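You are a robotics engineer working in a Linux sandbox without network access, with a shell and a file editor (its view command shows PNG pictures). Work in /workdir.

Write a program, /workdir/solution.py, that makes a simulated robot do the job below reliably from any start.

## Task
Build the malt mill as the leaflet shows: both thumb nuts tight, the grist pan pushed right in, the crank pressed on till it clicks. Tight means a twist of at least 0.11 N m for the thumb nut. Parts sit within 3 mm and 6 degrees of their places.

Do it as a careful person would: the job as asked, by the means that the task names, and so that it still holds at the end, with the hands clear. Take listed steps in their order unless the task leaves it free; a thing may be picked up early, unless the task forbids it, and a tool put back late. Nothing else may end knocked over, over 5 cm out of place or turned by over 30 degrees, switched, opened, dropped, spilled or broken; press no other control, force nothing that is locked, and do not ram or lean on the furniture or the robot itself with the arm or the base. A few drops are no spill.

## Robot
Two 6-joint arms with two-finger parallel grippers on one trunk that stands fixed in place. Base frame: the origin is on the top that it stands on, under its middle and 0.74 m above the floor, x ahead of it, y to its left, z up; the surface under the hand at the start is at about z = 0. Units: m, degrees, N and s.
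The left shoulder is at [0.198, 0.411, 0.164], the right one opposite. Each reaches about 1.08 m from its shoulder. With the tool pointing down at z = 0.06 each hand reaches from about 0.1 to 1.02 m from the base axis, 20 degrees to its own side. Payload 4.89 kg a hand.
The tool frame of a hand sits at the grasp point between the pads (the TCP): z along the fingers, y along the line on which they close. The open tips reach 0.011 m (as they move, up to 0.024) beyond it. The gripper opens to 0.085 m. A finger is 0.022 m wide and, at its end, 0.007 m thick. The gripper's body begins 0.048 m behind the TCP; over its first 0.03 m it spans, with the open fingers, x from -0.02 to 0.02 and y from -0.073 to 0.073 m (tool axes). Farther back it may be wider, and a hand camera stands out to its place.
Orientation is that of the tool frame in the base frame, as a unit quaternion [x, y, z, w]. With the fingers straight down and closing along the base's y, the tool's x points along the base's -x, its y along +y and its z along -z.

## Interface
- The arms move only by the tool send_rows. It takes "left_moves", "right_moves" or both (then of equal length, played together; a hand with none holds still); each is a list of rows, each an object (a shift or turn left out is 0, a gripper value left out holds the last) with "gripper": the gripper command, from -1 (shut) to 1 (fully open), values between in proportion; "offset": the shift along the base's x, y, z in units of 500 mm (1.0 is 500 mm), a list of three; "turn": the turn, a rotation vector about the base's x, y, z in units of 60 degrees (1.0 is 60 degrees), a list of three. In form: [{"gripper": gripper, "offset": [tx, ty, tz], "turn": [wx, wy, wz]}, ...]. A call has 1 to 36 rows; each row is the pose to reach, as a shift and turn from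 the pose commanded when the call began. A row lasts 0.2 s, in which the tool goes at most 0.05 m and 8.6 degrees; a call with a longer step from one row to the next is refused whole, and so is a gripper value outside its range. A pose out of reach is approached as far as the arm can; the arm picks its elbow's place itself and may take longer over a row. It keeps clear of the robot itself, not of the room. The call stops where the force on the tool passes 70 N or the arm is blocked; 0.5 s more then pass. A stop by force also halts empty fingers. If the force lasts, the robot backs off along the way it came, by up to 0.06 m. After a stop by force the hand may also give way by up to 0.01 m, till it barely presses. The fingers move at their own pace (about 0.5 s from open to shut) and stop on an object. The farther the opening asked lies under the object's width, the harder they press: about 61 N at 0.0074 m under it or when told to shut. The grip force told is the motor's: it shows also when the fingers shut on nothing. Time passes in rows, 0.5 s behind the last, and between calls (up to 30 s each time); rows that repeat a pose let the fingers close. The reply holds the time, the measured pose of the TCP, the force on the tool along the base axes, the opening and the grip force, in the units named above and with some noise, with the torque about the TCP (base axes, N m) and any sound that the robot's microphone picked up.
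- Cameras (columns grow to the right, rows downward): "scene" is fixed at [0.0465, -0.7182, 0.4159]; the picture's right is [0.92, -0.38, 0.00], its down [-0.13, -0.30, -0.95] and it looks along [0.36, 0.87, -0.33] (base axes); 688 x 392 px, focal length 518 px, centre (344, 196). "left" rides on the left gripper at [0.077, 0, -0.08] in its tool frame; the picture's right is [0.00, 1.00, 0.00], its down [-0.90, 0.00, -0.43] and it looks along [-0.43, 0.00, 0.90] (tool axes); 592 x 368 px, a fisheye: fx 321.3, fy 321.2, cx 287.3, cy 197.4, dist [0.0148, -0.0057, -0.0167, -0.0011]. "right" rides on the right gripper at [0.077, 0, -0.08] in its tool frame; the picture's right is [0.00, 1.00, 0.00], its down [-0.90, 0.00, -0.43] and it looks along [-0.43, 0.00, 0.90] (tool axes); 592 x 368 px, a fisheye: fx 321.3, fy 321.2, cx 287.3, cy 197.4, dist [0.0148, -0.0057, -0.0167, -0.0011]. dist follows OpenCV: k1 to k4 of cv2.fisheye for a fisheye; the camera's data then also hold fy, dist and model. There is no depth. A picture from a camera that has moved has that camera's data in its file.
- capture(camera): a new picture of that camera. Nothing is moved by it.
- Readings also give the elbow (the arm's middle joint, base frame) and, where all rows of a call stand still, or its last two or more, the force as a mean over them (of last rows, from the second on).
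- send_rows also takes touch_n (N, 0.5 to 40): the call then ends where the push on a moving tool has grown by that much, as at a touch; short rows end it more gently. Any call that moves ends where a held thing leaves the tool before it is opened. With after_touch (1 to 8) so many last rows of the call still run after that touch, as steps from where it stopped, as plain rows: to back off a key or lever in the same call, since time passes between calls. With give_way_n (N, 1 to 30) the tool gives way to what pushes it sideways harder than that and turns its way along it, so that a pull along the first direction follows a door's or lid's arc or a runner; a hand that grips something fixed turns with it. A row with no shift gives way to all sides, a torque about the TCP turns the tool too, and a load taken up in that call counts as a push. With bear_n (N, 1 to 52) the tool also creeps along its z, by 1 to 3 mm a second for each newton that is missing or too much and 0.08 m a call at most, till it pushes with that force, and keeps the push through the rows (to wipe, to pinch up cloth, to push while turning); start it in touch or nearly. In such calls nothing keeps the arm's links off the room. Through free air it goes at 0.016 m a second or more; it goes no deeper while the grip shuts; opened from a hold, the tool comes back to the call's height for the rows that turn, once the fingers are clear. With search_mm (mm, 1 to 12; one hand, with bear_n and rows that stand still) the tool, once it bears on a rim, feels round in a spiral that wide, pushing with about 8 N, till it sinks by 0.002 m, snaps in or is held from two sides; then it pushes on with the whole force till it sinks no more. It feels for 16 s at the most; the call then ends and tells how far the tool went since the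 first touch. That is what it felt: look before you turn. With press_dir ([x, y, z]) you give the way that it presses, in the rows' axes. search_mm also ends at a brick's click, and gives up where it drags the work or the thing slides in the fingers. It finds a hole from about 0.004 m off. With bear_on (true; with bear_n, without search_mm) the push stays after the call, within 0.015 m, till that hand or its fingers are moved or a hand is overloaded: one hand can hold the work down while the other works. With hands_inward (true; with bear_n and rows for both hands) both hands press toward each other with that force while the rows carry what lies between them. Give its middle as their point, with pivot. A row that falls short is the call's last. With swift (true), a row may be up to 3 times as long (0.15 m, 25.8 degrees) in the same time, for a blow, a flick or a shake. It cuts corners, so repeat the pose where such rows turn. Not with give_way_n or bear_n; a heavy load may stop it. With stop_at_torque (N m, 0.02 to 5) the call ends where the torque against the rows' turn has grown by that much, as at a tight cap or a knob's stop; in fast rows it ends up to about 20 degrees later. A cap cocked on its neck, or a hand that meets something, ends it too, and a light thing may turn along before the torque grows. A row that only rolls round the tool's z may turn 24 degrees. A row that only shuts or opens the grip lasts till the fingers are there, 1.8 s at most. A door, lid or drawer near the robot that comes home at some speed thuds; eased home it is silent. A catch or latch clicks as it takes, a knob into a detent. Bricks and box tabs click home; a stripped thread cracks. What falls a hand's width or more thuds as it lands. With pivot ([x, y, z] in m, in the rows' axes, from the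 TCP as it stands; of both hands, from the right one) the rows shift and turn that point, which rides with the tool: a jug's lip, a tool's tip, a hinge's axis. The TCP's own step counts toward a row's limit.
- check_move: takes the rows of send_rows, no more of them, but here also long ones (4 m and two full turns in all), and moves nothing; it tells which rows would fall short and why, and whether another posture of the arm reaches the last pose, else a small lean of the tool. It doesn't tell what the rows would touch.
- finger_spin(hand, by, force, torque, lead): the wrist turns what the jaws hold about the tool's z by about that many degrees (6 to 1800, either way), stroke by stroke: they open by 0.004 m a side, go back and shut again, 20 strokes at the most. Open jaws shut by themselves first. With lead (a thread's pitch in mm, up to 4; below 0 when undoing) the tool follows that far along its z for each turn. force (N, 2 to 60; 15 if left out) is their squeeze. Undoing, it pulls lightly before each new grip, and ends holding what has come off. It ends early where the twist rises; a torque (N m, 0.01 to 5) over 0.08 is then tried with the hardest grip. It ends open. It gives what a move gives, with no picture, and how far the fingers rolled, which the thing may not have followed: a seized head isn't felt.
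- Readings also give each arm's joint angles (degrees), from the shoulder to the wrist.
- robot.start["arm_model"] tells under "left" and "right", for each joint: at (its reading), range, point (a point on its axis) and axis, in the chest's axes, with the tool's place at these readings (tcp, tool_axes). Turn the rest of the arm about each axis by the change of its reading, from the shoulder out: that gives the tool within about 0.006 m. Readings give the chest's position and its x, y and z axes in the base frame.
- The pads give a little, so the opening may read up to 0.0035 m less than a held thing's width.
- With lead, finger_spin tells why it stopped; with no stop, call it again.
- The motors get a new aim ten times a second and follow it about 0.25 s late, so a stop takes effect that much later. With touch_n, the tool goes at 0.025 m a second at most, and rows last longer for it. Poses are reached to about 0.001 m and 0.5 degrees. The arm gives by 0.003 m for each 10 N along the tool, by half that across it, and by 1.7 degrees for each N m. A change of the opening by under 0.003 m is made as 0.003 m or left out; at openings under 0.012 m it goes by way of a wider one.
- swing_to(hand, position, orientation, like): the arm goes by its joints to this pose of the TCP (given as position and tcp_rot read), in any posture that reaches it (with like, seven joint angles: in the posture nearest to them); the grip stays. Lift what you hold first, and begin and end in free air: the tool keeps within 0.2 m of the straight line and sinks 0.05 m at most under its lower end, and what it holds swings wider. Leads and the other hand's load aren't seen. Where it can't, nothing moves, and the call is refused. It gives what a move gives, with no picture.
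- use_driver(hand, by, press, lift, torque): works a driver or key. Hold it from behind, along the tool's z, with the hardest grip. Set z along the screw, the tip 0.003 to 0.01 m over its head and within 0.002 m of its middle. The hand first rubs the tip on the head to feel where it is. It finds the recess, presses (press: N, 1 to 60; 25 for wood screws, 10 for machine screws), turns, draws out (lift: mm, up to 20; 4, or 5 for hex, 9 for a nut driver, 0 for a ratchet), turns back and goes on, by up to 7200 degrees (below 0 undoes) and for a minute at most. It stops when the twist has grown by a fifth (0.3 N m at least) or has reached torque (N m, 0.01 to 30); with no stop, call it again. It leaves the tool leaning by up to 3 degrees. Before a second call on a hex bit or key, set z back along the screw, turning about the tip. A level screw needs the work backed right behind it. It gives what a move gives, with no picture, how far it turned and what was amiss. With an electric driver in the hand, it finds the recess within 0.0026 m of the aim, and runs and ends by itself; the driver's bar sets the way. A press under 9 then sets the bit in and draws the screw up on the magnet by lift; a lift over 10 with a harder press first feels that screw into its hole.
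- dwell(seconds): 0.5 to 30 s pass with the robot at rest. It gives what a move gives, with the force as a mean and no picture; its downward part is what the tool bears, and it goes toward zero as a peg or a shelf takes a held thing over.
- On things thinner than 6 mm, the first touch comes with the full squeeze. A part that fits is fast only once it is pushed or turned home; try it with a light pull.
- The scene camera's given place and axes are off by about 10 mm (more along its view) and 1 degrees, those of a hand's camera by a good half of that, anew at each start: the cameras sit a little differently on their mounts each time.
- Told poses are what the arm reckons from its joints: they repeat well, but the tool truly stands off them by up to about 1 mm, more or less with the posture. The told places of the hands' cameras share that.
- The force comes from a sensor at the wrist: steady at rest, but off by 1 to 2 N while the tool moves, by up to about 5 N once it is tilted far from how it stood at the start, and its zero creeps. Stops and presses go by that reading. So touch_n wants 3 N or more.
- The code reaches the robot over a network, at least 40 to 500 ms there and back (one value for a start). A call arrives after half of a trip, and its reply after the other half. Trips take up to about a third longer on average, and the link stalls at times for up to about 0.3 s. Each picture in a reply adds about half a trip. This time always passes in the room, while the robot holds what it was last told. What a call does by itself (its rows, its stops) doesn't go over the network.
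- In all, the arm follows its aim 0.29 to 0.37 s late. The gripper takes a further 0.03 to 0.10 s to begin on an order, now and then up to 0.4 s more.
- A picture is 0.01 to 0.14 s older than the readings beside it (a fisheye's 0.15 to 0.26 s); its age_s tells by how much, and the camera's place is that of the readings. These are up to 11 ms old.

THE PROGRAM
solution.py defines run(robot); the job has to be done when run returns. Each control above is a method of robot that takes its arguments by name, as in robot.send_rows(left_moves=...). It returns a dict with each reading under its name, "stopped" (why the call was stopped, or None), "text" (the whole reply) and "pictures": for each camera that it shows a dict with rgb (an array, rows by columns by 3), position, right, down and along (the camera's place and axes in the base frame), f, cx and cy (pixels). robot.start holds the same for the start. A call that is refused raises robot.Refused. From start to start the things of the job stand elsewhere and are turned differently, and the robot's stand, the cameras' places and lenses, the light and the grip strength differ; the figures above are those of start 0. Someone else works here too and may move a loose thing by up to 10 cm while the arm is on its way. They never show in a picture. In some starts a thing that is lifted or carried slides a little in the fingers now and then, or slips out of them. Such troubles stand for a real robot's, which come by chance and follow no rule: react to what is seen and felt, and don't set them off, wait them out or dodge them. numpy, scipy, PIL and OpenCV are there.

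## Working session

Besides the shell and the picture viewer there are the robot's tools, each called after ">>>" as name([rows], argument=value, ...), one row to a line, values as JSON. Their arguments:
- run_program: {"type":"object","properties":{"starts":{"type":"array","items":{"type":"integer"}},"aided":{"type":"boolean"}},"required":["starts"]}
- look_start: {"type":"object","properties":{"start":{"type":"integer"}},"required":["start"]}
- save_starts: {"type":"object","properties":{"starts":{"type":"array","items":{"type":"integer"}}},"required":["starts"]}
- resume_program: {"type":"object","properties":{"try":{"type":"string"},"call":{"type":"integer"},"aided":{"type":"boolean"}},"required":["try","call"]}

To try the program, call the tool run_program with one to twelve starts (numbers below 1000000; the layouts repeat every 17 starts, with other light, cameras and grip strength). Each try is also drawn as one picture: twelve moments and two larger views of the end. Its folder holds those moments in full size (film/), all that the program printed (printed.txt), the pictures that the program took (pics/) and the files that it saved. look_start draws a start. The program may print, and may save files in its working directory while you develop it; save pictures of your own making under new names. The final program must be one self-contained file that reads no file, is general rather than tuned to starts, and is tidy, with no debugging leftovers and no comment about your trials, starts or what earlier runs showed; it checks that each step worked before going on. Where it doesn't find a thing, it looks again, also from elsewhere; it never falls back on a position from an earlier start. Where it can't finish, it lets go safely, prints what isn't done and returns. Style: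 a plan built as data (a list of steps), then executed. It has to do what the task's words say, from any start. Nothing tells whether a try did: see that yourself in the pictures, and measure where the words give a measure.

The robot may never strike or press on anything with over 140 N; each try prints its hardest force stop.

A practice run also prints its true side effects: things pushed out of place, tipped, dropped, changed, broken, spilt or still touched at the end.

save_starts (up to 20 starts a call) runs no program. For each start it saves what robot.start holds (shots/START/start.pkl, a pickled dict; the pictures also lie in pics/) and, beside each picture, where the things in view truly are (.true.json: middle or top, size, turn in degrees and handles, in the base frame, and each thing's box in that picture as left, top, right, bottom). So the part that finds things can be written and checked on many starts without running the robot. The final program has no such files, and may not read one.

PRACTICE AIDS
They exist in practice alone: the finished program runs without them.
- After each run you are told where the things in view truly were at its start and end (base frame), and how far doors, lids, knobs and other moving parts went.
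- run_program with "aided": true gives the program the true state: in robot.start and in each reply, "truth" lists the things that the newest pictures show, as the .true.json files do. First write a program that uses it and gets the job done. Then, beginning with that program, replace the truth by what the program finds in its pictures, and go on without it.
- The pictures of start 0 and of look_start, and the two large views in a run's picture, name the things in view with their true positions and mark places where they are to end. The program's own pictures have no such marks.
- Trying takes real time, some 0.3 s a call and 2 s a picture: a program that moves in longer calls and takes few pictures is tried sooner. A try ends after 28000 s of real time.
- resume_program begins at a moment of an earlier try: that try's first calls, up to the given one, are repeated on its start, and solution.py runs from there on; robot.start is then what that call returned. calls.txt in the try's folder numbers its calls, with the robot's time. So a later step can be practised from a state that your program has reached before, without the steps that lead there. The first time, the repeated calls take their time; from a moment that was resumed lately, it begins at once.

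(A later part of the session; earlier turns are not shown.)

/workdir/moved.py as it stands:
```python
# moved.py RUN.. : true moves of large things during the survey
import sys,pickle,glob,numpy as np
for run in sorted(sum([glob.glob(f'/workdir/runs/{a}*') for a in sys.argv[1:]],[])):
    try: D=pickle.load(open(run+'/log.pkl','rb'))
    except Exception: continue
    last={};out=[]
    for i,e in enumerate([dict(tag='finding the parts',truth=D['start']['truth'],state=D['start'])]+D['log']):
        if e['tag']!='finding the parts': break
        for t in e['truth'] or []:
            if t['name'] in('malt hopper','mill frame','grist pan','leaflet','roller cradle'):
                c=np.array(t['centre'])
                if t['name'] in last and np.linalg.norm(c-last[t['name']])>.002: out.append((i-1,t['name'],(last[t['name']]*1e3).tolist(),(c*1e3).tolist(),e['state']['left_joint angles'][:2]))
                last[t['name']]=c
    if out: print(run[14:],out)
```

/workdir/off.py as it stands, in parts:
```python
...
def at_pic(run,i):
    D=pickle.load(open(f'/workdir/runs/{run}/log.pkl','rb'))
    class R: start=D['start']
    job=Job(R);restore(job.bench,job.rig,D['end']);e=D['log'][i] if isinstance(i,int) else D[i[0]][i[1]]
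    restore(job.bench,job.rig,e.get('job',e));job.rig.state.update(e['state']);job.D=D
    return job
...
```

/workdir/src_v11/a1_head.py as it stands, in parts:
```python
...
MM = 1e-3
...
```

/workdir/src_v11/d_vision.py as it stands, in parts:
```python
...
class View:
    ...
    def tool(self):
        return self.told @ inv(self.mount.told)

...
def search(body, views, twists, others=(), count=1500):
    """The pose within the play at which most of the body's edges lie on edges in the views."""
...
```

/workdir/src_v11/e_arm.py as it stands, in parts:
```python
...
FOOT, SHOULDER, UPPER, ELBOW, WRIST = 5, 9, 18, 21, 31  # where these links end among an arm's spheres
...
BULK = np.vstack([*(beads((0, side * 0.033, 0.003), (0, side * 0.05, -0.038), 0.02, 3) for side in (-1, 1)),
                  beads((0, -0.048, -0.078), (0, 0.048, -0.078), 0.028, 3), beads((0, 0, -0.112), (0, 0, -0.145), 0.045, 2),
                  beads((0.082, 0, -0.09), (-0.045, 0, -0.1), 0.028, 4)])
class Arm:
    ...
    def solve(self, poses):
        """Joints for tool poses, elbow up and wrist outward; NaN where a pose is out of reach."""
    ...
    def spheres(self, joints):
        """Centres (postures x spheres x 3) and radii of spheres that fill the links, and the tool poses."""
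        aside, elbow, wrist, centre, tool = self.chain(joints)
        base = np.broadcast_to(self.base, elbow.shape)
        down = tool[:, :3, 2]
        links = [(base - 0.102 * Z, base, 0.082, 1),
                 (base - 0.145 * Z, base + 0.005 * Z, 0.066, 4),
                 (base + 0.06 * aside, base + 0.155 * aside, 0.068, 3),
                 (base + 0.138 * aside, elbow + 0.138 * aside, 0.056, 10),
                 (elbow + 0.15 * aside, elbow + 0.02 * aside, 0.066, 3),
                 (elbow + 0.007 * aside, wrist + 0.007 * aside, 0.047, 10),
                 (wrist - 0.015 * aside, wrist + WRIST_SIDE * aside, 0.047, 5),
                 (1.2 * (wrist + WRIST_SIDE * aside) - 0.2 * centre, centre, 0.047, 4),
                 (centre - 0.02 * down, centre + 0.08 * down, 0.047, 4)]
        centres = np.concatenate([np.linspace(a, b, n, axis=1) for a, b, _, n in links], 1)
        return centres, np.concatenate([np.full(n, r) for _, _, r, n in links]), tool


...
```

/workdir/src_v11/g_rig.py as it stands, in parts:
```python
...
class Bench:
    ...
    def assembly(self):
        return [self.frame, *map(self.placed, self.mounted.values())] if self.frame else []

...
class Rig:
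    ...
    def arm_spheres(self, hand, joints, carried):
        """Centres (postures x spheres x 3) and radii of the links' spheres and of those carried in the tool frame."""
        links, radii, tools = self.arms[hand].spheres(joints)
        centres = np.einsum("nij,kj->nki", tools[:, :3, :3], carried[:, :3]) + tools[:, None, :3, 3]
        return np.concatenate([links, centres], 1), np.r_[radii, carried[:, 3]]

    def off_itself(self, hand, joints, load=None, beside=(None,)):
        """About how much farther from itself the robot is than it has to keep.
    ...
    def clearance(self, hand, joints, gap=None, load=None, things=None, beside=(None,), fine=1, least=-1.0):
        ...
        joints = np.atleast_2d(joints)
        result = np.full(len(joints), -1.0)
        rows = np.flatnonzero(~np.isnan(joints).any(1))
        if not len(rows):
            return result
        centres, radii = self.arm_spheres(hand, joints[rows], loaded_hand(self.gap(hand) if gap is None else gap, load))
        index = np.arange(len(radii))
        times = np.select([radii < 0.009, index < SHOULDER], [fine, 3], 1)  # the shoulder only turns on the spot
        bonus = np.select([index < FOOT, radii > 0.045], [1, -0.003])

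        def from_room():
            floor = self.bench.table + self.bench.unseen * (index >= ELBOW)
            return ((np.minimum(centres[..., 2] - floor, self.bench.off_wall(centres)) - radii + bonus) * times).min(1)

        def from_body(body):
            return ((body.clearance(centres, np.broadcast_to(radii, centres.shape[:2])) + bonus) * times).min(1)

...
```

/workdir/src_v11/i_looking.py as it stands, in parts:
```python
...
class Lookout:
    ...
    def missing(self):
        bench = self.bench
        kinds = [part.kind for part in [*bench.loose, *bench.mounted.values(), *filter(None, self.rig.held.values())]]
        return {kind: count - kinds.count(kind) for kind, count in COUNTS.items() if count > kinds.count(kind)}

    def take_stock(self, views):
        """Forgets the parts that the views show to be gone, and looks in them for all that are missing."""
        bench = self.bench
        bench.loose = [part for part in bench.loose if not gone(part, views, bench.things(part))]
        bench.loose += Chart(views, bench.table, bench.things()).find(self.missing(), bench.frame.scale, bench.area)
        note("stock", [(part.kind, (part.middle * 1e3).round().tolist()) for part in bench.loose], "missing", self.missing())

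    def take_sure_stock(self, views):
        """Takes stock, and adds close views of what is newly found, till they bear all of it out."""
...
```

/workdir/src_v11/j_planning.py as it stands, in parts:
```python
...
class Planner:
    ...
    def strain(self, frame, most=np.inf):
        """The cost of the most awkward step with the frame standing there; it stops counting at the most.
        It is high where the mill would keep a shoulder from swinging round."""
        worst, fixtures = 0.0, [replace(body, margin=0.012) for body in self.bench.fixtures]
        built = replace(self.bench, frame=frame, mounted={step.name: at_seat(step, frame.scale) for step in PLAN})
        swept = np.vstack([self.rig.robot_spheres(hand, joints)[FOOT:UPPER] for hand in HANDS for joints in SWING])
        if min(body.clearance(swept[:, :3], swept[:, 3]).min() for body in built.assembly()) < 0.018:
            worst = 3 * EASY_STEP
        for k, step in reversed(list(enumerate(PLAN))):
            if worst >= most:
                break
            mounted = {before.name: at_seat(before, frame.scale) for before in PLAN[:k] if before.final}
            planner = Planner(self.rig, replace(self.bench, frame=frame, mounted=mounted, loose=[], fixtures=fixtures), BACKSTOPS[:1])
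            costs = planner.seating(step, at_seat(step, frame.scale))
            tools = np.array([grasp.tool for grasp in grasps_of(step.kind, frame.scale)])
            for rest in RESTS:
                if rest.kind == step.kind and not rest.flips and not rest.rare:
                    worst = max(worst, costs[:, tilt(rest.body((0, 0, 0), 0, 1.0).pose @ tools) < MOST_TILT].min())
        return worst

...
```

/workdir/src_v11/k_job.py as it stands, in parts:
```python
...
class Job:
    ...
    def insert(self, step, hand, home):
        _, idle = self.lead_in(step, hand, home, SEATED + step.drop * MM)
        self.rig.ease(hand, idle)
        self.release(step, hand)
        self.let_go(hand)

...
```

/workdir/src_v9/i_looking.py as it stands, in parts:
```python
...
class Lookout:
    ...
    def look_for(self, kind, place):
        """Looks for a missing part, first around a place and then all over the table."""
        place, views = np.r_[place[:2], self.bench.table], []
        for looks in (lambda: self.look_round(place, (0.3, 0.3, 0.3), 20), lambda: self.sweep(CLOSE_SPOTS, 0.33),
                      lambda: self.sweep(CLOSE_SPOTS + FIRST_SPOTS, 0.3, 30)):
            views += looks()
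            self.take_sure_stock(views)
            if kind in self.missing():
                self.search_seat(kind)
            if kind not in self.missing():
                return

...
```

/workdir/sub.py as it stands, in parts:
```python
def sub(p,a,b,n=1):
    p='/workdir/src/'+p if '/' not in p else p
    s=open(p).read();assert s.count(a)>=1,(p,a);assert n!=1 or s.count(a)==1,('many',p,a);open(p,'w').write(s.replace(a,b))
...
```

```bash
cd /workdir && cat > e_.py <<'EOF'
from sub import sub, cut
sub('g_rig.py','''bonus = np.select([index < FOOT, radii > 0.045], [1, -0.003])''','''bonus = np.select([index < FOOT, index < SHOULDER, radii > 0.045], [1, -0.016, -0.003])''')
sub('j_planning.py','''for body in built.assembly()) < 0.018:''','''for body in built.assembly()) < 0.026:''')
EOF
python3 e_.py; rm /tmp/ready0.pkl; export OMP_NUM_THREADS=1; (python3 plan_study.py 0 9 > /tmp/ps1.txt &  python3 plan_study.py 11 5 > /tmp/ps2.txt; wait); cat /tmp/ps1.txt /tmp/ps2.txt; cat src/i_looking.py
```

```text
0: strain 13.5 MOVE [25.  0.] 0 c0.5 -> 2.6 [20s] r1.0 l1.0 r1.8 l2.2 l1.2 l3.0 l0.9 l1.7 r0.8 r0.8 (hopper aside l0.5) r4.0 l0.6 l1.3 r4.0 [39s]
9: strain inf MOVE [0. 0.] -15 c0.5 -> 2.6 [11s] l0.8 r0.8 l1.2 r4.2 l1.2 l3.0 r0.8 r0.8 l3.5 (thumb nut aside l5.4) r0.8 (crank aside r8.6) r3.9 l0.5 r1.2 r4.1 [39s]
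11: strain 2.7 [9s] l0.9 l0.9 l0.9 l1.3 r1.2 r3.1 r0.9 l1.3 l0.9 l0.9 r3.8 l0.6 l1.8 r4.1 [25s]
5: strain 2.6 [10s] r0.8 r1.0 r3.9 (bearing aside r10.3) l1.8 l1.2 l3.0 l0.8 r2.7 r0.8 r0.8 l4.3 l0.5 (pan aside l3.1) r1.4 r4.0 [30s]


# ---------------------------------------------------------------- looking

VANTAGES = np.array([turn(Z, yaw) @ DOWN @ turn(Y, pitch) @ turn(X, roll)
                     for yaw in range(0, 360, 30) for pitch in (-20, 0, 20, 40) for roll in (-20, 0, 20)])
FIRST_SPOTS = [(0.45, 0.42), (0.15, 0.2), (0.3, -0.03), (0.5, 0.05)]
CLOSE_SPOTS = [(0.25, 0.56), (0.48, 0.48), (0.3, 0.33), (0.1, 0.2), (0.28, 0.08), (0.5, 0.16)]
OUTER_SPOTS = [(-0.02, 0.17), (0.3, -0.03), (0.66, 0.1), (0.66, 0.42), (0.45, 0.7), (0.1, 0.66), (0.35, 0.35)]
CALIBRATION_VIEWS = [(0.34, 0), (0.17, 55), (0.16, 0), (0.3, 42), (0.17, 55), (0.16, 42), (0.17, 0)]


def half_turned(body):
    return [body.at(body.pose @ way) for way in HALF_TURN]


class Lookout:
    """Takes the hand cameras to where they see well, and keeps the bench up to date."""

    def __init__(self, rig):
        self.rig, self.bench = rig, rig.bench
        self.doubted = set()

    def look_at(self, target, distance, hands=HANDS, slant=0, unlike=(), subjects=()):
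        """A list with one view of the target, about that slanted and unlike the given views; empty if none is free."""
        rig, cameras = self.rig, VANTAGES @ CAMERA
        sights = unit(cameras[:, :3, :3] @ [0, -0.1, 1])
        tools = VANTAGES.copy()
        tools[:, :3, 3] = target - distance * sights - cameras[:, :3, 3]
        rise = rig.rise(tools, height=max(HEADROOM, self.bench.unseen + 0.025))
        tools[:, :3, 3] += sights * (rise / sights[:, 2])[:, None]
        eyes = tools[:, :3, 3] + cameras[:, :3, 3]
        cost = abs(np.degrees(np.arccos(-sights[:, 2])) - slant) / 12 + tilt(tools) / 40
        for body in self.bench.things(*subjects):
            cost += 6 * body.hides(eyes, target, 0.008)
        for view in unlike:
            likeness = np.einsum("nij,ij->n", cameras[:, :3, :3], view.pose[:3, :3]) - 3
            cost += 2 * np.exp(likeness / 0.8) + np.exp(-(np.linalg.norm(eyes - view.eye, axis=1) / (0.5 * distance)) ** 2)
        options = []
        for hand in hands:
            joints = rig.arms[hand].solve(tools)
            free = rig.clearance(hand, joints, beside=rig.parkings[other(hand)], least=0.02)
            for k in np.flatnonzero(free > 0):
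                spheres = np.r_[rig.robot_spheres(hand, joints[k])[:WRIST], rig.robot_spheres(other(hand))[:SHOULDER]]
                offsets = spheres[:, :3] - target
                along = np.clip(-offsets @ sights[k], 0, distance)
                hidden = (np.linalg.norm(offsets + along[:, None] * sights[k], axis=1) < spheres[:, 3] + 0.01).any()
                options.append((cost[k] + 6 * hidden - 20 * free[k] + abs(joints[k] - rig.joints(hand)).max() / 120
                                + (not rig.parked(other(hand))) + max(0, -4 * rig.arms[hand].side * target[1]), hand, k))
        best = [[option for option in sorted(options) if option[1] == hand][:3] for hand in hands]
        for _, hand, k in sorted(sum(best, [])):
            with suppress(NoWay):
                rig.make_way(hand, tools[k])
                rig.reach(hand, tools[k])
                return [rig.capture(hand)]
        return []

    def look_round(self, target, distances, slant=25, **choice):
        views = []
        for distance in distances:
            views += self.look_at(target, distance, slant=slant, unlike=views, **choice)
        return views

    def sweep(self, spots, distance, slant=0):
        """Views of spots on each hand's side of the table."""
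        return [view for hand, arm in self.rig.arms.items() for x, y in spots
                for view in self.look_at(np.array([x, y * arm.side, self.bench.table]), distance, [hand], slant)]

    # -------- the first look

    def survey(self):
        """Finds the frame and the tall things from high up, calibrates the cameras, then finds the parts."""
        rig, bench = self.rig, self.bench
        for hand in HANDS:
            if rig.tool(hand)[2, 3] < bench.unseen + 0.06:
                rig.line(hand, shift(0, 0, bench.unseen + 0.07 - rig.tool(hand)[2, 3]) @ rig.tool(hand))
        views, tall = [], {}
        for slant in (0, 20, 10):
            views += self.sweep(FIRST_SPOTS, 0.47 + 0.002 * slant, slant)
            for mount in rig.mounts.values():
                mount.learn_backdrops([view for view in views if view.mount is mount])
            chart = Chart(views, bench.table, [MAST])
            self.map_table(chart)
            tall = {body.kind: body for body in chart.find({"frame": 1, "leaflet": 1, "hopper": 1}, 1.0, bench.area, True)}
            note("tall", [(kind, show(body.pose), body.scale) for kind, body in tall.items()], "wall", bench.wall)
            if "frame" in tall and "leaflet" in tall:
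                break
        if "frame" not in tall:
            raise Setback("the mill frame wasn't found")
        bench.unseen = 0.045 if "hopper" in tall else 0.11
        if "hopper" in tall:
            tall["hopper"].scale = 1.03
        bench.frame, bench.fixtures = tall.pop("frame"), [MAST, *tall.values()]
        self.calibrate_cameras()
        near = self.sweep(CLOSE_SPOTS, 0.33)
        views += near
        chart = Chart(views, bench.table, [MAST])
        self.map_table(chart)
        bench.fixtures = [MAST]
        if "leaflet" in tall:
            leaflet = tall["leaflet"].at(self.on_table(tall["leaflet"].pose))
            leaflet = fit(leaflet, chart.best_views(leaflet, 5), play(shift(leaflet.middle), (25, 25, 0), (0, 0, 4), 0.06))
            bench.fixtures.append(leaflet)
            bench.area &= ~cells_under(leaflet.at(leaflet.pose @ shift(0, 0.03, 0)), 0.025)
        self.take_stock(views)
        if self.missing():
            self.take_stock(views + self.sweep(CLOSE_SPOTS, 0.28, 25))
        bench.unseen = 0.0
        rollers = [part for part in bench.loose if "roller" in part.kind and part.middle[2] > bench.table + 0.018]
        if rollers:
            middle = np.mean([roller.pose[:3, 3] for roller in rollers], 0)
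            bench.fixtures.append(Body(CRADLE, shift(middle - rollers[0].pose[:3, 3]) @ rollers[0].pose, bench.frame.scale, "cradle"))

    def on_table(self, pose):
        return shift(0, 0, self.bench.table - pose[2, 3]) @ pose

    def map_table(self, chart):
        bare = chart.bare_table()
        outline = cv2.convexHull(np.argwhere(bare)[:, ::-1].astype(np.int32))
        self.bench.area = cv2.erode(cv2.fillConvexPoly(np.zeros(bare.shape, np.uint8), outline, 1), np.ones((9, 9))) > 0
        normals = np.array([turn(Z, angle)[:3, 0] for angle in range(-20, 21)])
        inner, outer = np.percentile(GRID[bare] @ normals[:, :2].T, (94, 99.5), 0)
        straightest = np.argmin(outer - inner)
        self.bench.wall = normals[straightest], outer[straightest]

    def calibrate_cameras(self):
        """Calibrates each hand's camera on the frame, with more views till both agree on where it stands."""
        bench, views = self.bench, {hand: [] for hand in HANDS}
        for enough in (0.33, 0.29, 0.25):
            frames = []
            for hand, own in views.items():
                for distance, slant in CALIBRATION_VIEWS:
                    own += self.look_at(bench.frame.world([0, 0, 0.08]), distance, [hand], slant, own, [bench.frame])
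                self.rig.mounts[hand].error = np.eye(4)
                frames.append(max(half_turned(calibrate(bench.frame, own)), key=lambda body: support(body, own)))
                note("calibrated", hand, [tilt(view.tool).round() for view in own], show(frames[-1].pose), frames[-1].scale, show(own[0].mount.error), [support(b, own) for b in half_turned(frames[-1])])
            both = sum(views.values(), [])
            bench.frame = max(frames, key=lambda body: support(body, both))
            shares = list(map(support, frames, views.values()))
            if apart(frames[0].pose, frames[1].pose)[0] < 2.5 * MM and min(shares) > enough:
                for mount, share in zip(self.rig.mounts.values(), shares):
                    mount.clarity = min(1.0, mount.clarity * share / 0.5)
                bench.table = np.mean([frame.pose[2, 3] for frame in frames])
                bench.frame.pose, bench.frame.scale = self.on_table(bench.frame.pose), np.mean([frame.scale for frame in frames])
                return
        raise Setback("the cameras couldn't be calibrated on the frame")

    # -------- loose parts

    def missing(self):
        bench = self.bench
        kinds = [part.kind for part in [*bench.loose, *bench.mounted.values(), *filter(None, self.rig.held.values())]]
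        return {kind: count - kinds.count(kind) for kind, count in COUNTS.items() if count > kinds.count(kind)}

    def take_stock(self, views):
        """Forgets the parts that the views show to be gone, and looks in them for all that are missing."""
        bench = self.bench
        bench.loose = [part for part in bench.loose if not gone(part, views, bench.things(part))]
        bench.loose += Chart(views, bench.table, bench.things()).find(self.missing(), bench.frame.scale, bench.area)
        note("stock", [(part.kind, (part.middle * 1e3).round().tolist()) for part in bench.loose], "missing", self.missing())

    def take_sure_stock(self, views):
        """Takes stock, and adds close views of what is newly found, till they bear all of it out."""
        bench = self.bench
        for _ in range(4):
            known = list(bench.loose)
            self.take_stock(views)
            closer = {part: self.look_at(part.middle, 0.18 + part.radius, slant=25, subjects=[part])
                      for part in bench.loose if part not in known}
            views += sum(closer.values(), [])
            false = [part for part, close in closer.items() if gone(part, close, bench.things(part))]
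            bench.loose = [part for part in bench.loose if part not in false]
            if not false:
                return

    def look_for(self, kind, place):
        """Looks for a missing part, first around a place and then all over the table.
        The hands keep so high that they would clear a large one even on top of the mill."""
        bench, radius = self.bench, SHAPES[kind].radius
        place, views = np.r_[place[:2], bench.table], []
        if radius > 0.05:
            bench.unseen = max(body.feelers[:, 2].max() for body in bench.assembly()) - bench.table + radius
        try:
            for looks in (lambda: self.look_round(place, (0.3, 0.3, 0.3), 20), lambda: self.sweep(CLOSE_SPOTS, 0.33),
                          lambda: self.sweep(OUTER_SPOTS, 0.3, 25)):
                views += looks()
                for search_in in (self.take_sure_stock, partial(self.search_seat, kind), partial(self.hunt, kind, place)):
                    search_in(views)
                    if kind not in self.missing():
                        return
        finally:
            bench.unseen = 0.0

    def search_seat(self, kind, views):
        """Looks whether a part of that kind lies loose in or on an empty seat for one."""
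        bench = self.bench
        parts = [bench.placed(at_seat(step, bench.frame.scale)) for step in PLAN if step.kind == kind and step.name not in bench.mounted]
        close = self.look_round(parts[0].middle, (0.2, 0.2), 35, subjects=[bench.frame])
        views += close
        seen, share = max((self.seated(part, close) for part in parts), key=lambda found: found[1])
        if share > 1.4 * least_support(kind):
            bench.loose.append(seen)

    def hunt(self, kind, place, views):
        """Looks for a part that leans or lies on something, and makes sure of it from close by."""
        bench = self.bench
        hunt = Hunt(Chart(views, bench.table, bench.things()), kind, bench.frame.scale)
        for part in hunt.find(hunt.spots(bench.area, place)):
            views += self.look_round(part.middle, [0.17 + part.radius] * 2, 30, subjects=[part])
            bench.loose += Hunt(Chart(views, bench.table, bench.things()), kind, part.scale).find([part.middle])

    def review(self, views, *without):
        """Makes sure that nobody has moved the parts that the views show; each is doubted only once a step."""
        for part in [self.bench.frame, *self.bench.loose]:
            if part not in self.doubted.union(without) and gone(part, views, self.bench.things(part) + self.rig.loads()):
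                self.doubted.add(part)
                raise Doubt(part)

    def inspect(self, part):
        """Makes sure from close by how a loose part lies; a part that isn't there is forgotten."""
        bench, others = self.bench, self.bench.things(part)
        views = self.look_round(part.middle, [0.16 + part.radius] * 2, subjects=[part])
        views = views or self.look_round(part.middle, (0.3, 0.36), subjects=[part])
        if not views:
            return
        guesses = [part] if bench.on_frame(part) else half_turned(part)
        options = [fit(guess, views, flat_play(part, 5, 10), others) for guess in guesses]
        if not bench.on_frame(part) and (part.pose[2, 2] < 0.9 or max(evidence(body, views, others) for body in options) < 0.4):
            chart = Chart(views, bench.table, others)
            near = bench.area & (np.linalg.norm(GRID - part.middle[:2], axis=2) < part.radius + 0.015)
            options += [body for rest in RESTS if rest.kind == part.kind for *_, body in chart.candidates(rest, part.scale, near)]
        best = max(options, key=lambda body: merit(body, views, others) * (0.5 + fill(body, views)))
        share = evidence(best, views, others)
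        if share < 1.3 * least_support(part.kind):
            views += self.look_at(part.middle, 0.18 + part.radius, slant=35, unlike=views, subjects=[part])
            for body in Hunt(Chart(views, bench.table, others), part.kind, part.scale).find([part.middle]):
                if merit(body, views, others) > 1.5 * merit(best, views, others) + 15:
                    best, share = body, evidence(body, views, others)
        note("inspected", part.kind, show(best.pose), "moved", apart(part.pose, best.pose), share, np.sort([merit(body, views, others) for body in options])[::-1][:4].round(), fill(best, views))
        if share < least_support(part.kind) or fill(best, views) < 0.2:
            bench.loose.remove(part)
            raise Lost(f"the {part.kind} isn't where it was seen", part.kind, part.middle)
        part.pose = best.pose
        self.review(views, part)

    # -------- the frame and what is mounted on it

    def track_frame(self, views, held=()):
        """Fits the frame anew if the views show enough of it."""
        bench = self.bench
        frame, others = bench.frame.at(self.on_table(bench.frame.pose)), bench.things(bench.frame) + list(held)
        if tally(frame, views, others)[1] < 60:
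            return
        tight = play(shift(frame.middle), (1, 1, 0.5), (0, 0, 1))
        best = refine(frame, views, tight, others)
        for reach in (2.5, 12):
            if reach < 5 or support(best, views, others) < 0.4:
                moved = refine(search(frame, views, flat_play(frame, reach, reach / 2), others), views, tight, others)
                best = moved if support(moved, views, others) > 1.1 * support(best, views, others) else best
        note("frame", show(inv(bench.frame.pose) @ best.pose), support(best, views, others))
        if support(best, views, others) < 0.25:
            raise Doubt(bench.frame)
        bench.frame.pose = best.pose

    def find_frame(self):
        bench, views = self.bench, []
        for distance in (0.38, 0.45):
            views += self.look_round(bench.frame.middle, [distance] * 3, 15, subjects=[bench.frame])
            chart = Chart(views, bench.table, bench.fixtures)
            found = [body for frame in chart.find({"frame": 1}, bench.frame.scale, bench.area) for body in half_turned(frame)]
            if found:
                bench.frame.pose = min(found, key=lambda body: apart(body.pose, bench.frame.pose)[1]).pose
                self.track_frame(views)
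                return
        raise Setback("the mill frame wasn't found again")

    def seated(self, part, views):
        """A mounted part as the views show it, and its support; it counts as off its seat only if that fits clearly better."""
        others = [body for body in self.bench.things() if apart(body.pose, part.pose)[0] > MM or body.kind != part.kind]
        spin = 0 if "roller" in part.kind else 1
        best = refine(part, views, play(part.pose, (0.5, 0.5, 0.3), (0.5 * spin, 0.5, 0.5)), others)
        astray = fit(part, views, play(shift(part.middle), (5, 5, 10), (10, 10, 10)), others)
        shares = [support(body, views, others) for body in (best, astray)]
        note("seated", part.kind, len(views), show(inv(part.pose) @ best.pose), show(inv(part.pose) @ astray.pose), np.array(shares))
        return (astray, shares[1]) if shares[1] > 1.3 * shares[0] else (best, shares[0])
```

```bash
cd /workdir && grep -n "stock\|inspected bearing\|SETBACK" runs/044_start62/trace.txt | sed -E 's/\[(pan|crank|drive roller|idle roller|keeper bar|thumb nut|hopper),\[[^]]*\]\],?//g' | head -24 | cut -c1-220; echo; grep -n "stock\|inspected bearing\|SETBACK" runs/044_start65/trace.txt | sed -E 's/\[(pan|crank|drive roller|idle roller|keeper bar|thumb nut|hopper),\[[^]]*\]\],?//g' | head -24 | cut -c1-220; python3 moved.py 044 | cut -c1-200 | head -20
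```

```text
691:   # stock [[bearing,[239.0,174.0,9.0]],[bearing,[330.0,451.0,9.0]],[bearing,[373.0,468.0,9.0]],[bearing,[722.0,252.0,9.0]],] missing {}
699:   # inspected bearing [372.55,467.4,-6.56,0.0,0.0,-111.14] moved [0.0,179.876] 0.46 [86.0, 86.0] 1.0
759:   # inspected bearing [329.41,451.76,-6.56,0.0,0.0,-2.79] moved [0.001,1.711] 0.386 [64.0, 64.0, 64.0, 63.0] 0.9990000128746033
760:   # SETBACK the hopper seems to have been moved
819:   # inspected bearing [329.73,451.19,-6.56,0.0,0.0,176.66] moved [0.001,179.451] 0.44 [80.0, 80.0] 0.9990000128746033
857:   # inspected bearing [238.44,174.76,-6.56,0.0,0.0,18.53] moved [0.001,1.44] 0.496 [91.0, 91.0] 1.0
897:   # inspected bearing [723.95,253.94,24.62,180.0,0.0,30.59] moved [0.003,10.802] 0.002 [-49.0, -49.0] 0.07999999821186066
898:   # SETBACK the bearing isn't where it was seen
1176:   # stock [] missing {'bearing': 1}
1217:   # inspected bearing [537.5,310.69,19.12,90.11,-18.12,-171.18] moved [0.002,0.118] 0.111 [-27.0] 0.9559999704360962
1218:   # SETBACK the bearing isn't where it was seen
1496:   # stock [[bearing,[343.0,36.0,9.0]]] missing {}
1529:   # stock [[bearing,[158.0,117.0,9.0]]] missing {}
1537:   # inspected bearing [158.62,117.55,-6.56,0.0,0.0,-176.12] moved [0.001,1.029] 0.455 [73.0, 73.0] 0.9990000128746033

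386:   # stock [[bearing,[255.0,352.0,16.0]],[bearing,[209.0,210.0,16.0]],[bearing,[212.0,158.0,16.0]],[bearing,[19.0,571.0,7.0]]] missing {}
455:   # inspected bearing [208.35,210.67,-0.24,0.0,0.0,169.54] moved [0.0,178.42] 0.484 [109.0, 109.0] 0.796999990940094
491:   # inspected bearing [211.41,158.41,-0.24,0.0,0.0,167.07] moved [0.0,177.953] 0.453 [109.0, 109.0] 0.7170000076293945
546:   # inspected bearing [255.33,351.49,-0.24,0.0,0.0,97.41] moved [0.001,0.185] 0.248 [60.0, 58.0, 56.0, 55.0] 0.921999990940094
547:   # SETBACK the bearing isn't where it was seen
590:   # stock [[bearing,[19.0,571.0,7.0]],[bearing,[255.0,352.0,16.0]]] missing {}
621:   # inspected bearing [254.5,352.07,-0.24,0.0,0.0,97.83] moved [0.0,0.047] 0.398 [85.0, 85.0, 85.0, 85.0] 0.7919999957084656
635:   # SETBACK a part slipped out of the fingers
674:   # stock [[bearing,[19.0,571.0,7.0]],[bearing,[33.0,124.0,16.0]]] missing {}
682:   # inspected bearing [31.24,124.11,-0.24,0.0,0.0,52.62] moved [0.001,1.138] 0.54 [131.0, 131.0] 0.8259999752044678
722:   # inspected bearing [29.69,579.98,7.14,72.08,-90.0,0.0] moved [0.01,180.0] 0.017 [-47.0, -47.0] 0.008999999612569809
723:   # SETBACK the bearing isn't where it was seen
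881:   # stock [[bearing,[74.0,525.0,9.0]]] missing {}
1031:   # stock [[bearing,[256.0,454.0,9.0]]] missing {}
1306:   # stock [] missing {'bearing': 1}
1395:   # stock [[bearing,[637.0,-411.0,16.0]]] missing {}
1548:   # stock [[bearing,[327.0,263.0,7.0]]] missing {}
1580:   # inspected bearing [319.73,277.84,7.14,65.08,90.0,0.0] moved [0.0,0.342] 0.462 [113.0, 113.0, 113.0, 113.0] 0.7260000109672546
1634:   # inspected bearing [474.36,489.15,7.14,-90.57,90.0,0.0] moved [0.001,0.572] 0.362 [99.0, 99.0, 88.0, 88.0] 0.5659999847412109
1664:   # inspected bearing [473.99,505.18,-0.24,0.0,0.0,120.14] moved [0.001,179.86] 0.477 [100.0, 100.0] 0.8889999985694885
1857:   # SETBACK a part slipped out of the fingers
1955:   # stock [] missing {}
2353:   # SETBACK a part slipped out of the fingers
2377:   # stock [] missing {}
```

```bash
cd /workdir && cat src/h_finding.py
```

```text
# ---------------------------------------------------------------- finding things on the table

CELL = 0.003
LEVELS = np.array([4, 10, 19, 29, 42, 62, 85]) * MM
GRID = np.dstack(np.meshgrid(np.arange(-0.15, 0.9, CELL), np.arange(-0.84, 0.84, CELL), indexing="ij"))


def least_support(kind):
    """The rollers are so shiny that few of their edges show."""
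    return 0.15 if "roller" in kind else 0.25


def evidence(body, views, others):
    return support(body, views, others) * (0.5 + fill(body, views)) / 1.5


def merit(body, views, others):
    """How many more of the body's edge points the views bear out than chance would."""
    found, total = tally(body, views, others)
    return found - 0.7 * least_support(body.kind) * total


def gone(body, views, others):
    """Whether views that should show a body well don't bear it out."""
    found, total = tally(body, views, others)
    least = 0.6 * least_support(body.kind)
    if total < 45 or found > 2 * least * total:
        return False
    body = fit(body, views, flat_play(body, 3, 3), others)
    return support(body, views, others) < least or fill(body, views) < 0.15


def within(area, point):
    return area[tuple(np.clip(((point[:2] - GRID[0, 0]) / CELL).round().astype(int), 0, np.array(area.shape) - 1))]


def footprint(body):
    """The body's outline on the table, in millimetres."""
    return cv2.convexHull((body.world(body.shape.corners)[:, :2] / MM).astype(np.float32))


def overlap(a, b):
    """Whether two bodies claim the same part of the table."""
    small, large = sorted((footprint(a), footprint(b)), key=cv2.contourArea)
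    spots = (small.mean(0) + small[:, 0]) / 2
    return np.mean([cv2.pointPolygonTest(large, spot.tolist(), False) > 0 for spot in spots]) > 0.6


def cells_under(body, margin):
    """Which cells of the grid lie under a body or within the margin of it."""
    cells = np.zeros(GRID.shape[:2], np.uint8)
    outline = ((footprint(body) * MM - GRID[0, 0]) / CELL)[..., ::-1].round().astype(np.int32)
    cv2.fillConvexPoly(cells, outline, 1)
    return cv2.polylines(cells, [outline], True, 1, round(2 * margin / CELL)) > 0


@cache
def stencil(rest):
    """Spots (x, y, level) that a part covers as seen from anywhere above, and spots around it that it doesn't."""
    body, random = rest.body((0, 0, 0), 0, 1.0), np.random.default_rng(0)
    corners = body.world(body.shape.corners)
    margin = 0.011 + 0.1 * body.radius
    spots = random.uniform(corners.min(0)[:2] - margin, corners.max(0)[:2] + margin, (2500, 2))
    level = random.choice(np.flatnonzero(LEVELS < corners[:, 2].max()), len(spots))
    points = np.c_[spots, LEVELS[level]]
    sights = [Z] + [apply(turn(Z, bearing), [0.6, 0, 1]) for bearing in range(0, 360, 60)]
    covered = sum(body.hides(points - sight * points[:, 2:], 2 * sight, 0) for sight in sights)
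    spots = np.c_[spots, level]
    return spots[covered == len(sights)][:60], spots[covered <= 1][:60]


class Chart:
    """For spots at some levels above the table: how much they stand out from it, over all views that show them."""

    def __init__(self, views, table, known=()):
        self.views, self.table, self.known = views, table, list(known)
        odd, seen = np.zeros((2, len(LEVELS), *GRID.shape[:2]), np.float32)
        for view in views:
            unhidden = view.unhidden(known)
            maps = np.dstack([view.oddness * unhidden, unhidden])
            for level, height in enumerate(LEVELS):
                points = np.dstack([GRID[::2, ::2], np.full(GRID[::2, ::2].shape[:2], table + height)])
                nearness = (0.3 / np.linalg.norm(points - view.eye, axis=2)) ** 2
                fields = cv2.pyrUp(np.dstack([view.project(points), nearness]).astype(np.float32))
                fields = fields[:GRID.shape[0], :GRID.shape[1]]
                found = cv2.remap(maps, fields[..., 0], fields[..., 1], cv2.INTER_LINEAR)
                odd[level] += found[..., 0] * np.minimum(fields[..., 2], 1)
                seen[level] += found[..., 1] * np.minimum(fields[..., 2], 1)
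        self.odd = (odd + 0.01) / (seen + 0.03)
        self.seen = seen[0] > 0.15

    def bare_table(self):
        """The largest patch of cells that show nothing but the table."""
        bare = cv2.morphologyEx(((self.odd[0] < 0.3) & self.seen).astype(np.uint8), cv2.MORPH_OPEN, np.ones((5, 5)))
        _, labels, sizes, _ = cv2.connectedComponentsWithStats(bare)
        return labels == 1 + sizes[1:, cv2.CC_STAT_AREA].argmax()

    def matches(self, rest, scale, area):
        """The best places for a part lying in that way: for each, the bodies that fit there about equally well."""
        inside, outside = stencil(rest)
        radius = SHAPES[rest.kind].radius
        anchor = inside[np.linalg.norm(inside[:, :2] - inside[:, :2].mean(0), axis=1).argmin()]
        spots = np.r_[inside, outside]
        weights = np.r_[np.full(len(inside), 1 / len(inside)), np.full(len(outside), -1 / len(outside))]
        stride = 1 + (radius > 0.07) + (radius > 0.2)
        cells = np.argwhere(((self.odd[int(anchor[2])] > 0.5) & area)[::stride, ::stride]) * stride
        if not len(cells):
            return
        step = np.clip(np.degrees(0.008 / radius), 4, 22.5)
        yaws = np.linspace(0, rest.period, int(np.ceil(rest.period / step)), endpoint=False)
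        border = int(2 * radius / CELL) + 10
        odd = np.pad(self.odd, ((0, 0), (border, border), (border, border)), constant_values=0.5)
        base = np.ravel_multi_index((0, *(cells + border).T), odd.shape)
        scores = np.zeros((len(yaws), len(cells)))
        for k, yaw in enumerate(yaws):
            offsets = ((spots[:, :2] - anchor[:2]) @ turn(Z, yaw)[:2, :2].T * scale / CELL).round()
            offsets = (spots[:, 2] * odd[0].size + offsets @ [odd.shape[2], 1]).astype(int)
            scores[k] = odd.ravel()[base[:, None] + offsets] @ weights
        for _ in range(4 if radius > 0.04 else 10):
            best = scores.max()
            if best < 0.28:
                return
            near = np.flatnonzero(np.linalg.norm(cells - cells[scores.max(0).argmax()], axis=1) * CELL < min(0.8 * radius, 0.04))
            by_yaw, where = scores[:, near].max(1), near[scores[:, near].argmax(1)]
            peak = (by_yaw >= np.maximum(np.roll(by_yaw, 1), np.roll(by_yaw, -1))) | (radius < 0.025)
            places = [np.r_[GRID[tuple(cells[cell])] - turn(Z, yaw)[:2, :2] @ anchor[:2] * scale, self.table]
                      for cell, yaw in zip(where, yaws)]
            yield [rest.body(places[k], yaws[k], scale) for k in np.flatnonzero(peak & (by_yaw > best - 0.17))], step
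            scores[:, near] = 0

    def rims(self, rest, scale, area):
        """Like matches, for a round part on the foot plates, by its edges alone."""
        found = []
        for place in GRID[::8, ::8][(area & self.seen & (off_plate(GRID) < 0.02))[::8, ::8]]:
            body = rest.body(np.r_[place, self.table], 0, scale)
            views = self.best_views(body, 3)
            body = search(body, views, flat_play(body, 13, 0), self.known, 800)
            found.append((support(body, views, self.known), body))
        return [([body], 0) for share, body in sorted(found, key=lambda option: -option[0])[:4] if share > 0.25]

    def best_views(self, body, count):
        def worth(view):
            points = body.world(body.shape.points[::len(body.shape.points) // 40 + 1])
            shown = view.shows(points)
            for other in self.known:
                shown &= ~other.hides(points, view.eye, 0)
            return shown.mean() ** 2 / max(np.linalg.norm(body.middle - view.eye), 0.2)

        worths = np.array([worth(view) for view in self.views])
        return [self.views[k] for k in np.argsort(-worths)[:count] if worths[k] > 0.3 * worths.max() > 0]

    def candidates(self, rest, scale, area, rough=False, thorough=True):
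        """Bodies lying in that way, each with its evidence and its merit."""
        rims = self.rims(rest, scale, area) if thorough and rest.period == 1 and not rest.flips else []
        for bodies, step in [*self.matches(rest, scale, area), *rims]:
            views = self.best_views(bodies[0], 1 if rough else 3)
            slack = 2 + 8 * rough + 0.12 * bodies[0].radius / MM

            def freedom(body):
                return play(shift(body.middle), (slack, slack, 0), (0, 0, (9 + 0.3 * step) * (rest.period > 1)), 0.06 * rough)

            if len(bodies) > 3:
                bodies = [search(body, views[:1], freedom(body), self.known, 400) for body in bodies]
                bodies = sorted(bodies, key=lambda body: -support(body, views, self.known))[:3]
            for body in bodies:
                body = search(body, views, freedom(body), self.known, int(300 * slack))
                body = fit(body, views, 0.3 * freedom(body), self.known)
                share = evidence(body, views, self.known)
                note("candidate", rest.kind, rest.about_x, rest.about_y, (body.middle * 1e3).round(), share, fill(body, views))
                if rough or fill(body, views) > 0.3 and within(area, body.middle):
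                    yield share, merit(body, views, self.known) * (0.5 + fill(body, views)), body

    def find(self, wanted, scale, area, rough=False):
        """Up to so many bodies of each kind: first all that are beyond doubt, then the likeliest for the rest."""
        found = []
        for flips, sure in ((0, True), (2, True), (2, False)):
            for kind, count in wanted.items():
                missing = count - sum(body.kind == kind for body in found)
                rests = [rest for rest in RESTS if rest.kind == kind and rest.flips <= flips and missing]
                enough = least_support(kind) * (1.45 if sure else 0.88)
                options = sorted(((worth * 0.85 ** (rest.flips + 3 * rest.rare), share, body) for rest in rests
                                  for share, worth, body in self.candidates(rest, scale, area, rough, not sure)),
                                 key=lambda option: -option[0])
                for rank, (_, share, body) in enumerate(options):
                    rivals = self.known + [better for *_, better in options[:rank]]
                    if missing and share > enough and not any(overlap(body, rival) for rival in rivals):
                        found.append(body)
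                        self.known.append(body)
                        missing, area = missing - 1, area & ~cells_under(body, 0.0045)
        return found
```

```bash
cd /workdir && grep -nE "candidate .*\[1[456][0-9].0, 1[012][0-9].0" runs/044_start62/trace.txt | cut -c1-90 | awk '{$NF=sprintf("%.2f",$NF);print}' | grep -v "keeper\|nut" | head -40; echo; grep -nE "candidate bearing .*\[7[12][0-9].0, 2[45][0-9].0" runs/044_start62/trace.txt | head -8 | cut -c1-80; echo; grep -nE "candidate bearing .*\[[234][0-9].0, 1[123][0-9].0" runs/044_start65/trace.txt | cut -c1-80 | head; cat restock.py | head -40
```

```text
348: # candidate bearing 0 0 [159.0, 118.0, 9.0] 0.349 1.00
349: # candidate bearing 0 0 [159.0, 118.0, 9.0] 0.347 1.00
350: # candidate bearing 0 0 [159.0, 118.0, 9.0] 0.347 1.00
474: # candidate bearing 0 0 [159.0, 118.0, 9.0] 0.349 1.00
475: # candidate bearing 0 0 [159.0, 118.0, 9.0] 0.347 1.00
476: # candidate bearing 0 0 [159.0, 118.0, 9.0] 0.347 1.00
504: # candidate bearing 90 0 [167.0, 115.0, 3.0] 0.066 0.02
505: # candidate bearing 90 0 [158.0, 116.0, 3.0] 0.091 0.38
506: # candidate bearing 90 0 [157.0, 115.0, 3.0] 0.118 0.39
534: # candidate bearing 0 90 [155.0, 125.0, 1.0] 0.1 0.47
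535: # candidate bearing 0 90 [163.0, 117.0, 1.0] 0.056 0.08
536: # candidate bearing 0 90 [163.0, 118.0, 1.0] 0.056 0.08
564: # candidate bearing 180 0 [159.0, 118.0, 9.0] 0.178 0.82
565: # candidate bearing 180 0 [157.0, 119.0, 9.0] 0.241 0.76
566: # candidate bearing 180 0 [157.0, 119.0, 9.0] 0.245 0.80
1499: # candidate bearing 0 0 [158.0, 117.0, 9.0] 0.531 1.00
1500: # candidate bearing 0 0 [159.0, 116.0, 9.0] 0.221 0.80
1501: # candidate bearing 0 0 [163.0, 119.0, 9.0] 0.149 0.89
1502: # candidate bearing 0 0 [160.0, 121.0, 9.0] 0.345 1.00
1504: # candidate bearing 0 0 [143.0, 129.0, 9.0] 0.037 0.00

492:   # candidate bearing 0 0 [721.0, 254.0, 9.0] 0.248 0.9940000176429749
493:   # candidate bearing 0 0 [726.0, 249.0, 9.0] 0.236 0.9940000176429749
494:   # candidate bearing 0 0 [721.0, 250.0, 9.0] 0.249 0.9909999966621399
591:   # candidate bearing 180 0 [722.0, 252.0, 9.0] 0.428 0.9929999709129333
592:   # candidate bearing 180 0 [719.0, 255.0, 9.0] 0.412 0.9929999709129333
593:   # candidate bearing 180 0 [722.0, 252.0, 9.0] 0.426 0.9929999709129333

238:   # candidate bearing 0 0 [31.0, 123.0, 16.0] 0.335 0.7139999866485596
239:   # candidate bearing 0 0 [31.0, 124.0, 16.0] 0.332 0.7149999737739563
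240:   # candidate bearing 0 0 [31.0, 123.0, 16.0] 0.335 0.7139999866485596
244:   # candidate bearing 0 0 [21.0, 127.0, 16.0] 0.085 0.3310000002384186
245:   # candidate bearing 0 0 [21.0, 128.0, 16.0] 0.091 0.33000001311302185
246:   # candidate bearing 0 0 [20.0, 134.0, 16.0] 0.092 0.289000004529953
266:   # candidate bearing 0 0 [31.0, 123.0, 16.0] 0.335 0.7139999866485596
267:   # candidate bearing 0 0 [31.0, 124.0, 16.0] 0.332 0.7149999737739563
268:   # candidate bearing 0 0 [31.0, 123.0, 16.0] 0.335 0.7139999866485596
269:   # candidate bearing 0 0 [21.0, 127.0, 16.0] 0.085 0.3310000002384186
# restock.py RUN.. : replays the two finds of the survey on logged pictures, prints what differs from the truth
import sys;sys.path.insert(0,'/workdir')
from off import *
for run in sys.argv[1:]:
    t0=time.time();L=open(f'/workdir/runs/{run}/trace.txt').read().split('\n')
    def upto(w): i=next(i for i,l in enumerate(L) if w in l);return sum(' capture ' in l for l in L[:i])
    a,b_,c=upto('# tall'),upto('# calibrated right'),upto('# stock')
    D,rig,V=load(run,[*range(a),*range(b_,c)]);V=[v for v in V if v];bench=rig.bench;restore(bench,rig,D['check'][1])
    TB=truth_bodies(all_truth(D,c));del D
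    bench.loose=[];bench.fixtures=bench.fixtures[:2];Lookout(rig).take_stock(V)
    def same(e,b): return e.kind==b.kind and np.linalg.norm((e.middle-b.middle)[:2])<.005 and (e.pose[2,2]>.9 or e.kind=='crank')
    out=['MISS '+b.kind for b in TB if b.kind in COUNTS and not any(same(e,b) for e in bench.loose)]+[f'FALSE {e.kind} {show(e.pose)}' for e in bench.loose if not any(same(e,b) for b in TB)]
    out+=['TURNED '+e.kind for e in bench.loose for b in TB if same(e,b) and e.kind in('pan','drive roller') and apart(e.pose,b.pose)[1]>20]+['LOW '+e.kind for e in bench.loose if 'roller' in e.kind and e.middle[2]<bench.table+.018]
    D,rig,V=load(run,range(a));V=[v for v in V if v];del D
    for m in rig.mounts.values(): m.error=np.eye(4)
    bench=rig.bench=Bench();chart=Chart(V,bench.table,[MAST]);Lookout(rig).map_table(chart)
    tall=chart.find({"frame":1,"leaflet":1,"hopper":1},1.0,bench.area,True)
    print(run,out,[(e.kind,round(min(np.linalg.norm((e.middle-b.middle)[:2]) for b in TB if b.kind==e.kind)*1e3)) for e in tall],f'{time.time()-t0:.0f}s',flush=True);TRACE.clear()
```

```bash
cd /workdir && cat > e_.py <<'EOF'
from sub import sub, cut
sub('i_looking.py','''        self.take_stock(views)
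        if self.missing():
            self.take_stock(views + self.sweep''','''        self.take_sure_stock(views)
        if self.missing():
            self.take_sure_stock(views + self.sweep''')
EOF
python3 e_.py; cat > /tmp/t.py <<'EOF'
import sys,re; sys.path.insert(0,'/workdir'); from off import *
for run in sorted(glob.glob('/workdir/runs/04[04]*')+glob.glob('/workdir/runs/03[78]*')):
    L=open(run+'/trace.txt').read().split('\n');pic=None;since=0
    for l in L:
        m=re.search(r'capture \w+ \[(\d+)\]',l)
        if m: pic=int(m[1]);since=0
        elif not l.startswith('   #'): since+=1
        if "would meet" in l and since==1:
            hand='left' if 'left_moves' in l else 'right';p=np.array(eval(re.search(r'\} (\[[^]]*\])',l)[1]))*MM
            job=at_pic(run.split('/')[-1],pic);rig=job.rig;T=rig.tool(hand);T[:3,3]=p;q=rig.arms[hand].solve(T)
            c,r=rig.arm_spheres(hand,q,BULK);c=c[0];d=cdist(c[WRIST:],c[:UPPER])-r[WRIST:,None]-r[:UPPER];i,j=np.unravel_index(d.argmin(),d.shape)
            print(run[-11:],hand,'off %.0f'%(rig.off_itself(hand,q,rig.held[hand])[0]*1e3),'own',j,'limb',i+WRIST,'%.0f'%(d.min()*1e3),'shoulder %.0f'%(d[:,FOOT:SHOULDER].min()*1e3),re.search(r'would meet ([^;]*)',l)[1])
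EOF
python3 /tmp/t.py
```

```text
037_start43 right off 16 own 10 limb 36 25 shoulder 32 the robot's body
038_start47 left off 19 own 10 limb 36 28 shoulder 32 the robot's body
038_start49 right off 32 own 17 limb 36 269 shoulder 672 the robot's body
038_start49 right off 60 own 17 limb 36 269 shoulder 671 the robot's body
044_start64 left off 20 own 7 limb 50 29 shoulder 29 the robot's body
044_start64 left off 10 own 7 limb 50 19 shoulder 19 the robot's body
044_start64 left off 16 own 10 limb 36 25 shoulder 32 the robot's body
044_start66 right off 34 own 17 limb 36 269 shoulder 671 the robot's body
```

```bash
cd /workdir && cat > e_.py <<'EOF'
from sub import sub, cut
sub('g_rig.py','''bonus = np.select([index < FOOT, index < SHOULDER, radii > 0.045], [1, -0.016, -0.003])''','''bonus = np.select([index < FOOT, radii > 0.045], [1, -0.003])''')
sub('j_planning.py','''for body in built.assembly()) < 0.026:''','''for body in built.assembly()) < 0.013:''')
sub('e_arm.py','''base + 0.155 * aside, 0.068, 3)''','''base + 0.155 * aside, 0.081, 3)''')
EOF
python3 e_.py; python3 /tmp/t.py; rm /tmp/ready*.pkl; export OMP_NUM_THREADS=1; (python3 plan_study.py 0 1 2 3 4 5 6 7 > /tmp/ps1.txt 2>&1 &  python3 plan_study.py 8 9 10 11 12 13 14 15 16 > /tmp/ps2.txt 2>&1; wait); cat /tmp/ps1.txt /tmp/ps2.txt | cut -c1-260
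```

```text
037_start43 right off 10 own 7 limb 36 19 shoulder 19 the robot's body
038_start47 left off 10 own 7 limb 50 19 shoulder 19 the robot's body
038_start49 right off 32 own 17 limb 36 269 shoulder 659 the robot's body
038_start49 right off 60 own 17 limb 36 269 shoulder 658 the robot's body
044_start64 left off 7 own 7 limb 50 16 shoulder 16 the robot's body
044_start64 left off -3 own 7 limb 50 6 shoulder 6 the robot's body
044_start64 left off 10 own 7 limb 36 19 shoulder 19 the robot's body
044_start66 right off 34 own 17 limb 36 269 shoulder 658 the robot's body
0: strain 13.5 MOVE [25.  0.] 0 c0.5 -> 2.6 [21s] r1.0 l1.5 r1.8 l2.8 l1.2 l3.0 l0.9 l1.8 r0.8 r0.8 (hopper aside l0.5) r4.0 l0.6 l1.3 r4.0 [42s]
1: strain 2.5 [11s] l0.7 r0.8 r0.9 l1.7 l1.2 l2.9 l0.8 r1.7 l0.8 r5.0 r3.8 l0.5 r1.1 l3.8 [28s]
2: strain 2.6 [10s] r0.8 r0.8 l0.9 r1.7 l1.2 r3.0 r0.8 l1.6 r0.8 r0.8 (hopper aside l0.5) l4.0 l0.6 l1.3 l4.0 [29s]
3: strain inf MOVE [ 25. -50.] 15 c0.5 -> 3.6 [13s] r0.7 r0.8 r0.9 r1.0 l1.1 r2.9 r0.8 r1.3 l0.9 (thumb nut aside r3.8) r0.8 r3.8 r0.5 r1.0 r9.2 [34s]
4: strain inf MOVE [-0. -0.] -15 c0.5 -> 2.5 [14s] r0.7 r0.9 l1.0 r1.9 l1.2 l2.9 l0.8 l0.8 l0.8 l0.9 r3.8 l0.5 r1.4 l4.2 [33s]
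5: strain 2.6 [11s] r0.8 r1.0 r3.9 (bearing aside r10.3) l1.8 l1.2 l3.0 l0.8 r2.7 r0.8 r0.8 l4.3 l0.5 (pan aside l3.2) r1.4 r4.0 [32s]
6: strain inf MOVE [25.  0.] -0 c0.5 -> 2.6 [13s] l0.9 r1.0 r3.5 l4.6 l1.2 l3.0 l0.8 r1.4 l0.8 l0.8 l4.4 r0.5 r1.2 r4.2 [31s]
7: strain inf (bearing aside) (bearing aside) MOVE [100.  25.] 0 c0.5 -> 2.7 [90s] l0.8 r1.1 l1.1 l7.9 l1.2 r3.1 r0.8 r0.9 l1.0 (thumb nut aside l3.2) l1.0 r4.6 r0.5 l1.7 l5.0 [108s]
8: strain 2.5 [11s] r0.7 r0.8 l1.5 r2.0 r1.1 l2.9 r1.1 r3.9 l1.0 (thumb nut aside l2.6) l0.8 r3.8 l0.5 l1.0 l3.8 [30s]
9: strain inf MOVE [0. 0.] -15 c0.5 -> 2.6 [11s] l0.8 r0.8 l1.2 r4.2 l1.2 l3.0 r0.8 r0.8 l3.5 (thumb nut aside l5.4) r0.8 (crank aside r8.7) r3.9 l0.5 r1.2 r4.1 [40s]
10: strain inf MOVE [-0.  0.] 15 c0.5 -> 2.5 [12s] r0.8 r0.8 l2.1 r3.3 l1.2 l2.9 l0.8 r6.4 r0.8 r0.8 (hopper aside l0.5) l3.8 l0.5 r4.6 r4.1 [36s]
11: strain 2.7 [10s] l0.9 l0.9 l1.0 l1.3 r1.2 r3.1 r0.9 l1.3 l0.9 l0.9 r3.8 l0.6 l1.8 r4.1 [27s]
12: strain 3.1 [11s] l0.8 r0.8 r0.8 l1.4 l1.2 r3.1 r0.9 r1.9 l0.9 (thumb nut aside r3.0) l0.9 l4.2 r0.5 l1.7 l5.9 [32s]
13: strain 2.5 [10s] l0.8 l0.8 r2.0 r2.0 l1.1 l2.9 l0.8 l1.7 l0.8 none l2.9 r0.5 l6.3 l4.2 [25s]
14: strain inf MOVE [-0. -0.] 15 c0.5 -> 3.0 [13s] r0.9 l1.1 r1.1 r1.9 r1.2 r3.2 r1.9 (keeper bar aside l19.2) l0.8 l0.9 l0.9 l4.4 l0.5 l6.1 l5.5 [34s]
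15: strain inf MOVE [25.  0.] -0 c0.5 -> 2.6 [14s] r0.7 l0.9 l1.0 r1.1 l1.3 r2.9 l0.9 r1.9 l0.8 l0.8 (crank aside l5.5) r4.1 l0.5 l1.6 r4.1 [48s]
16: strain 2.5 [10s] l0.7 l0.7 r0.7 l0.8 r1.1 r3.2 l0.8 l0.9 l0.9 l2.6 (crank aside r6.5) l4.0 l0.5 l1.1 l3.8 [44s]
```

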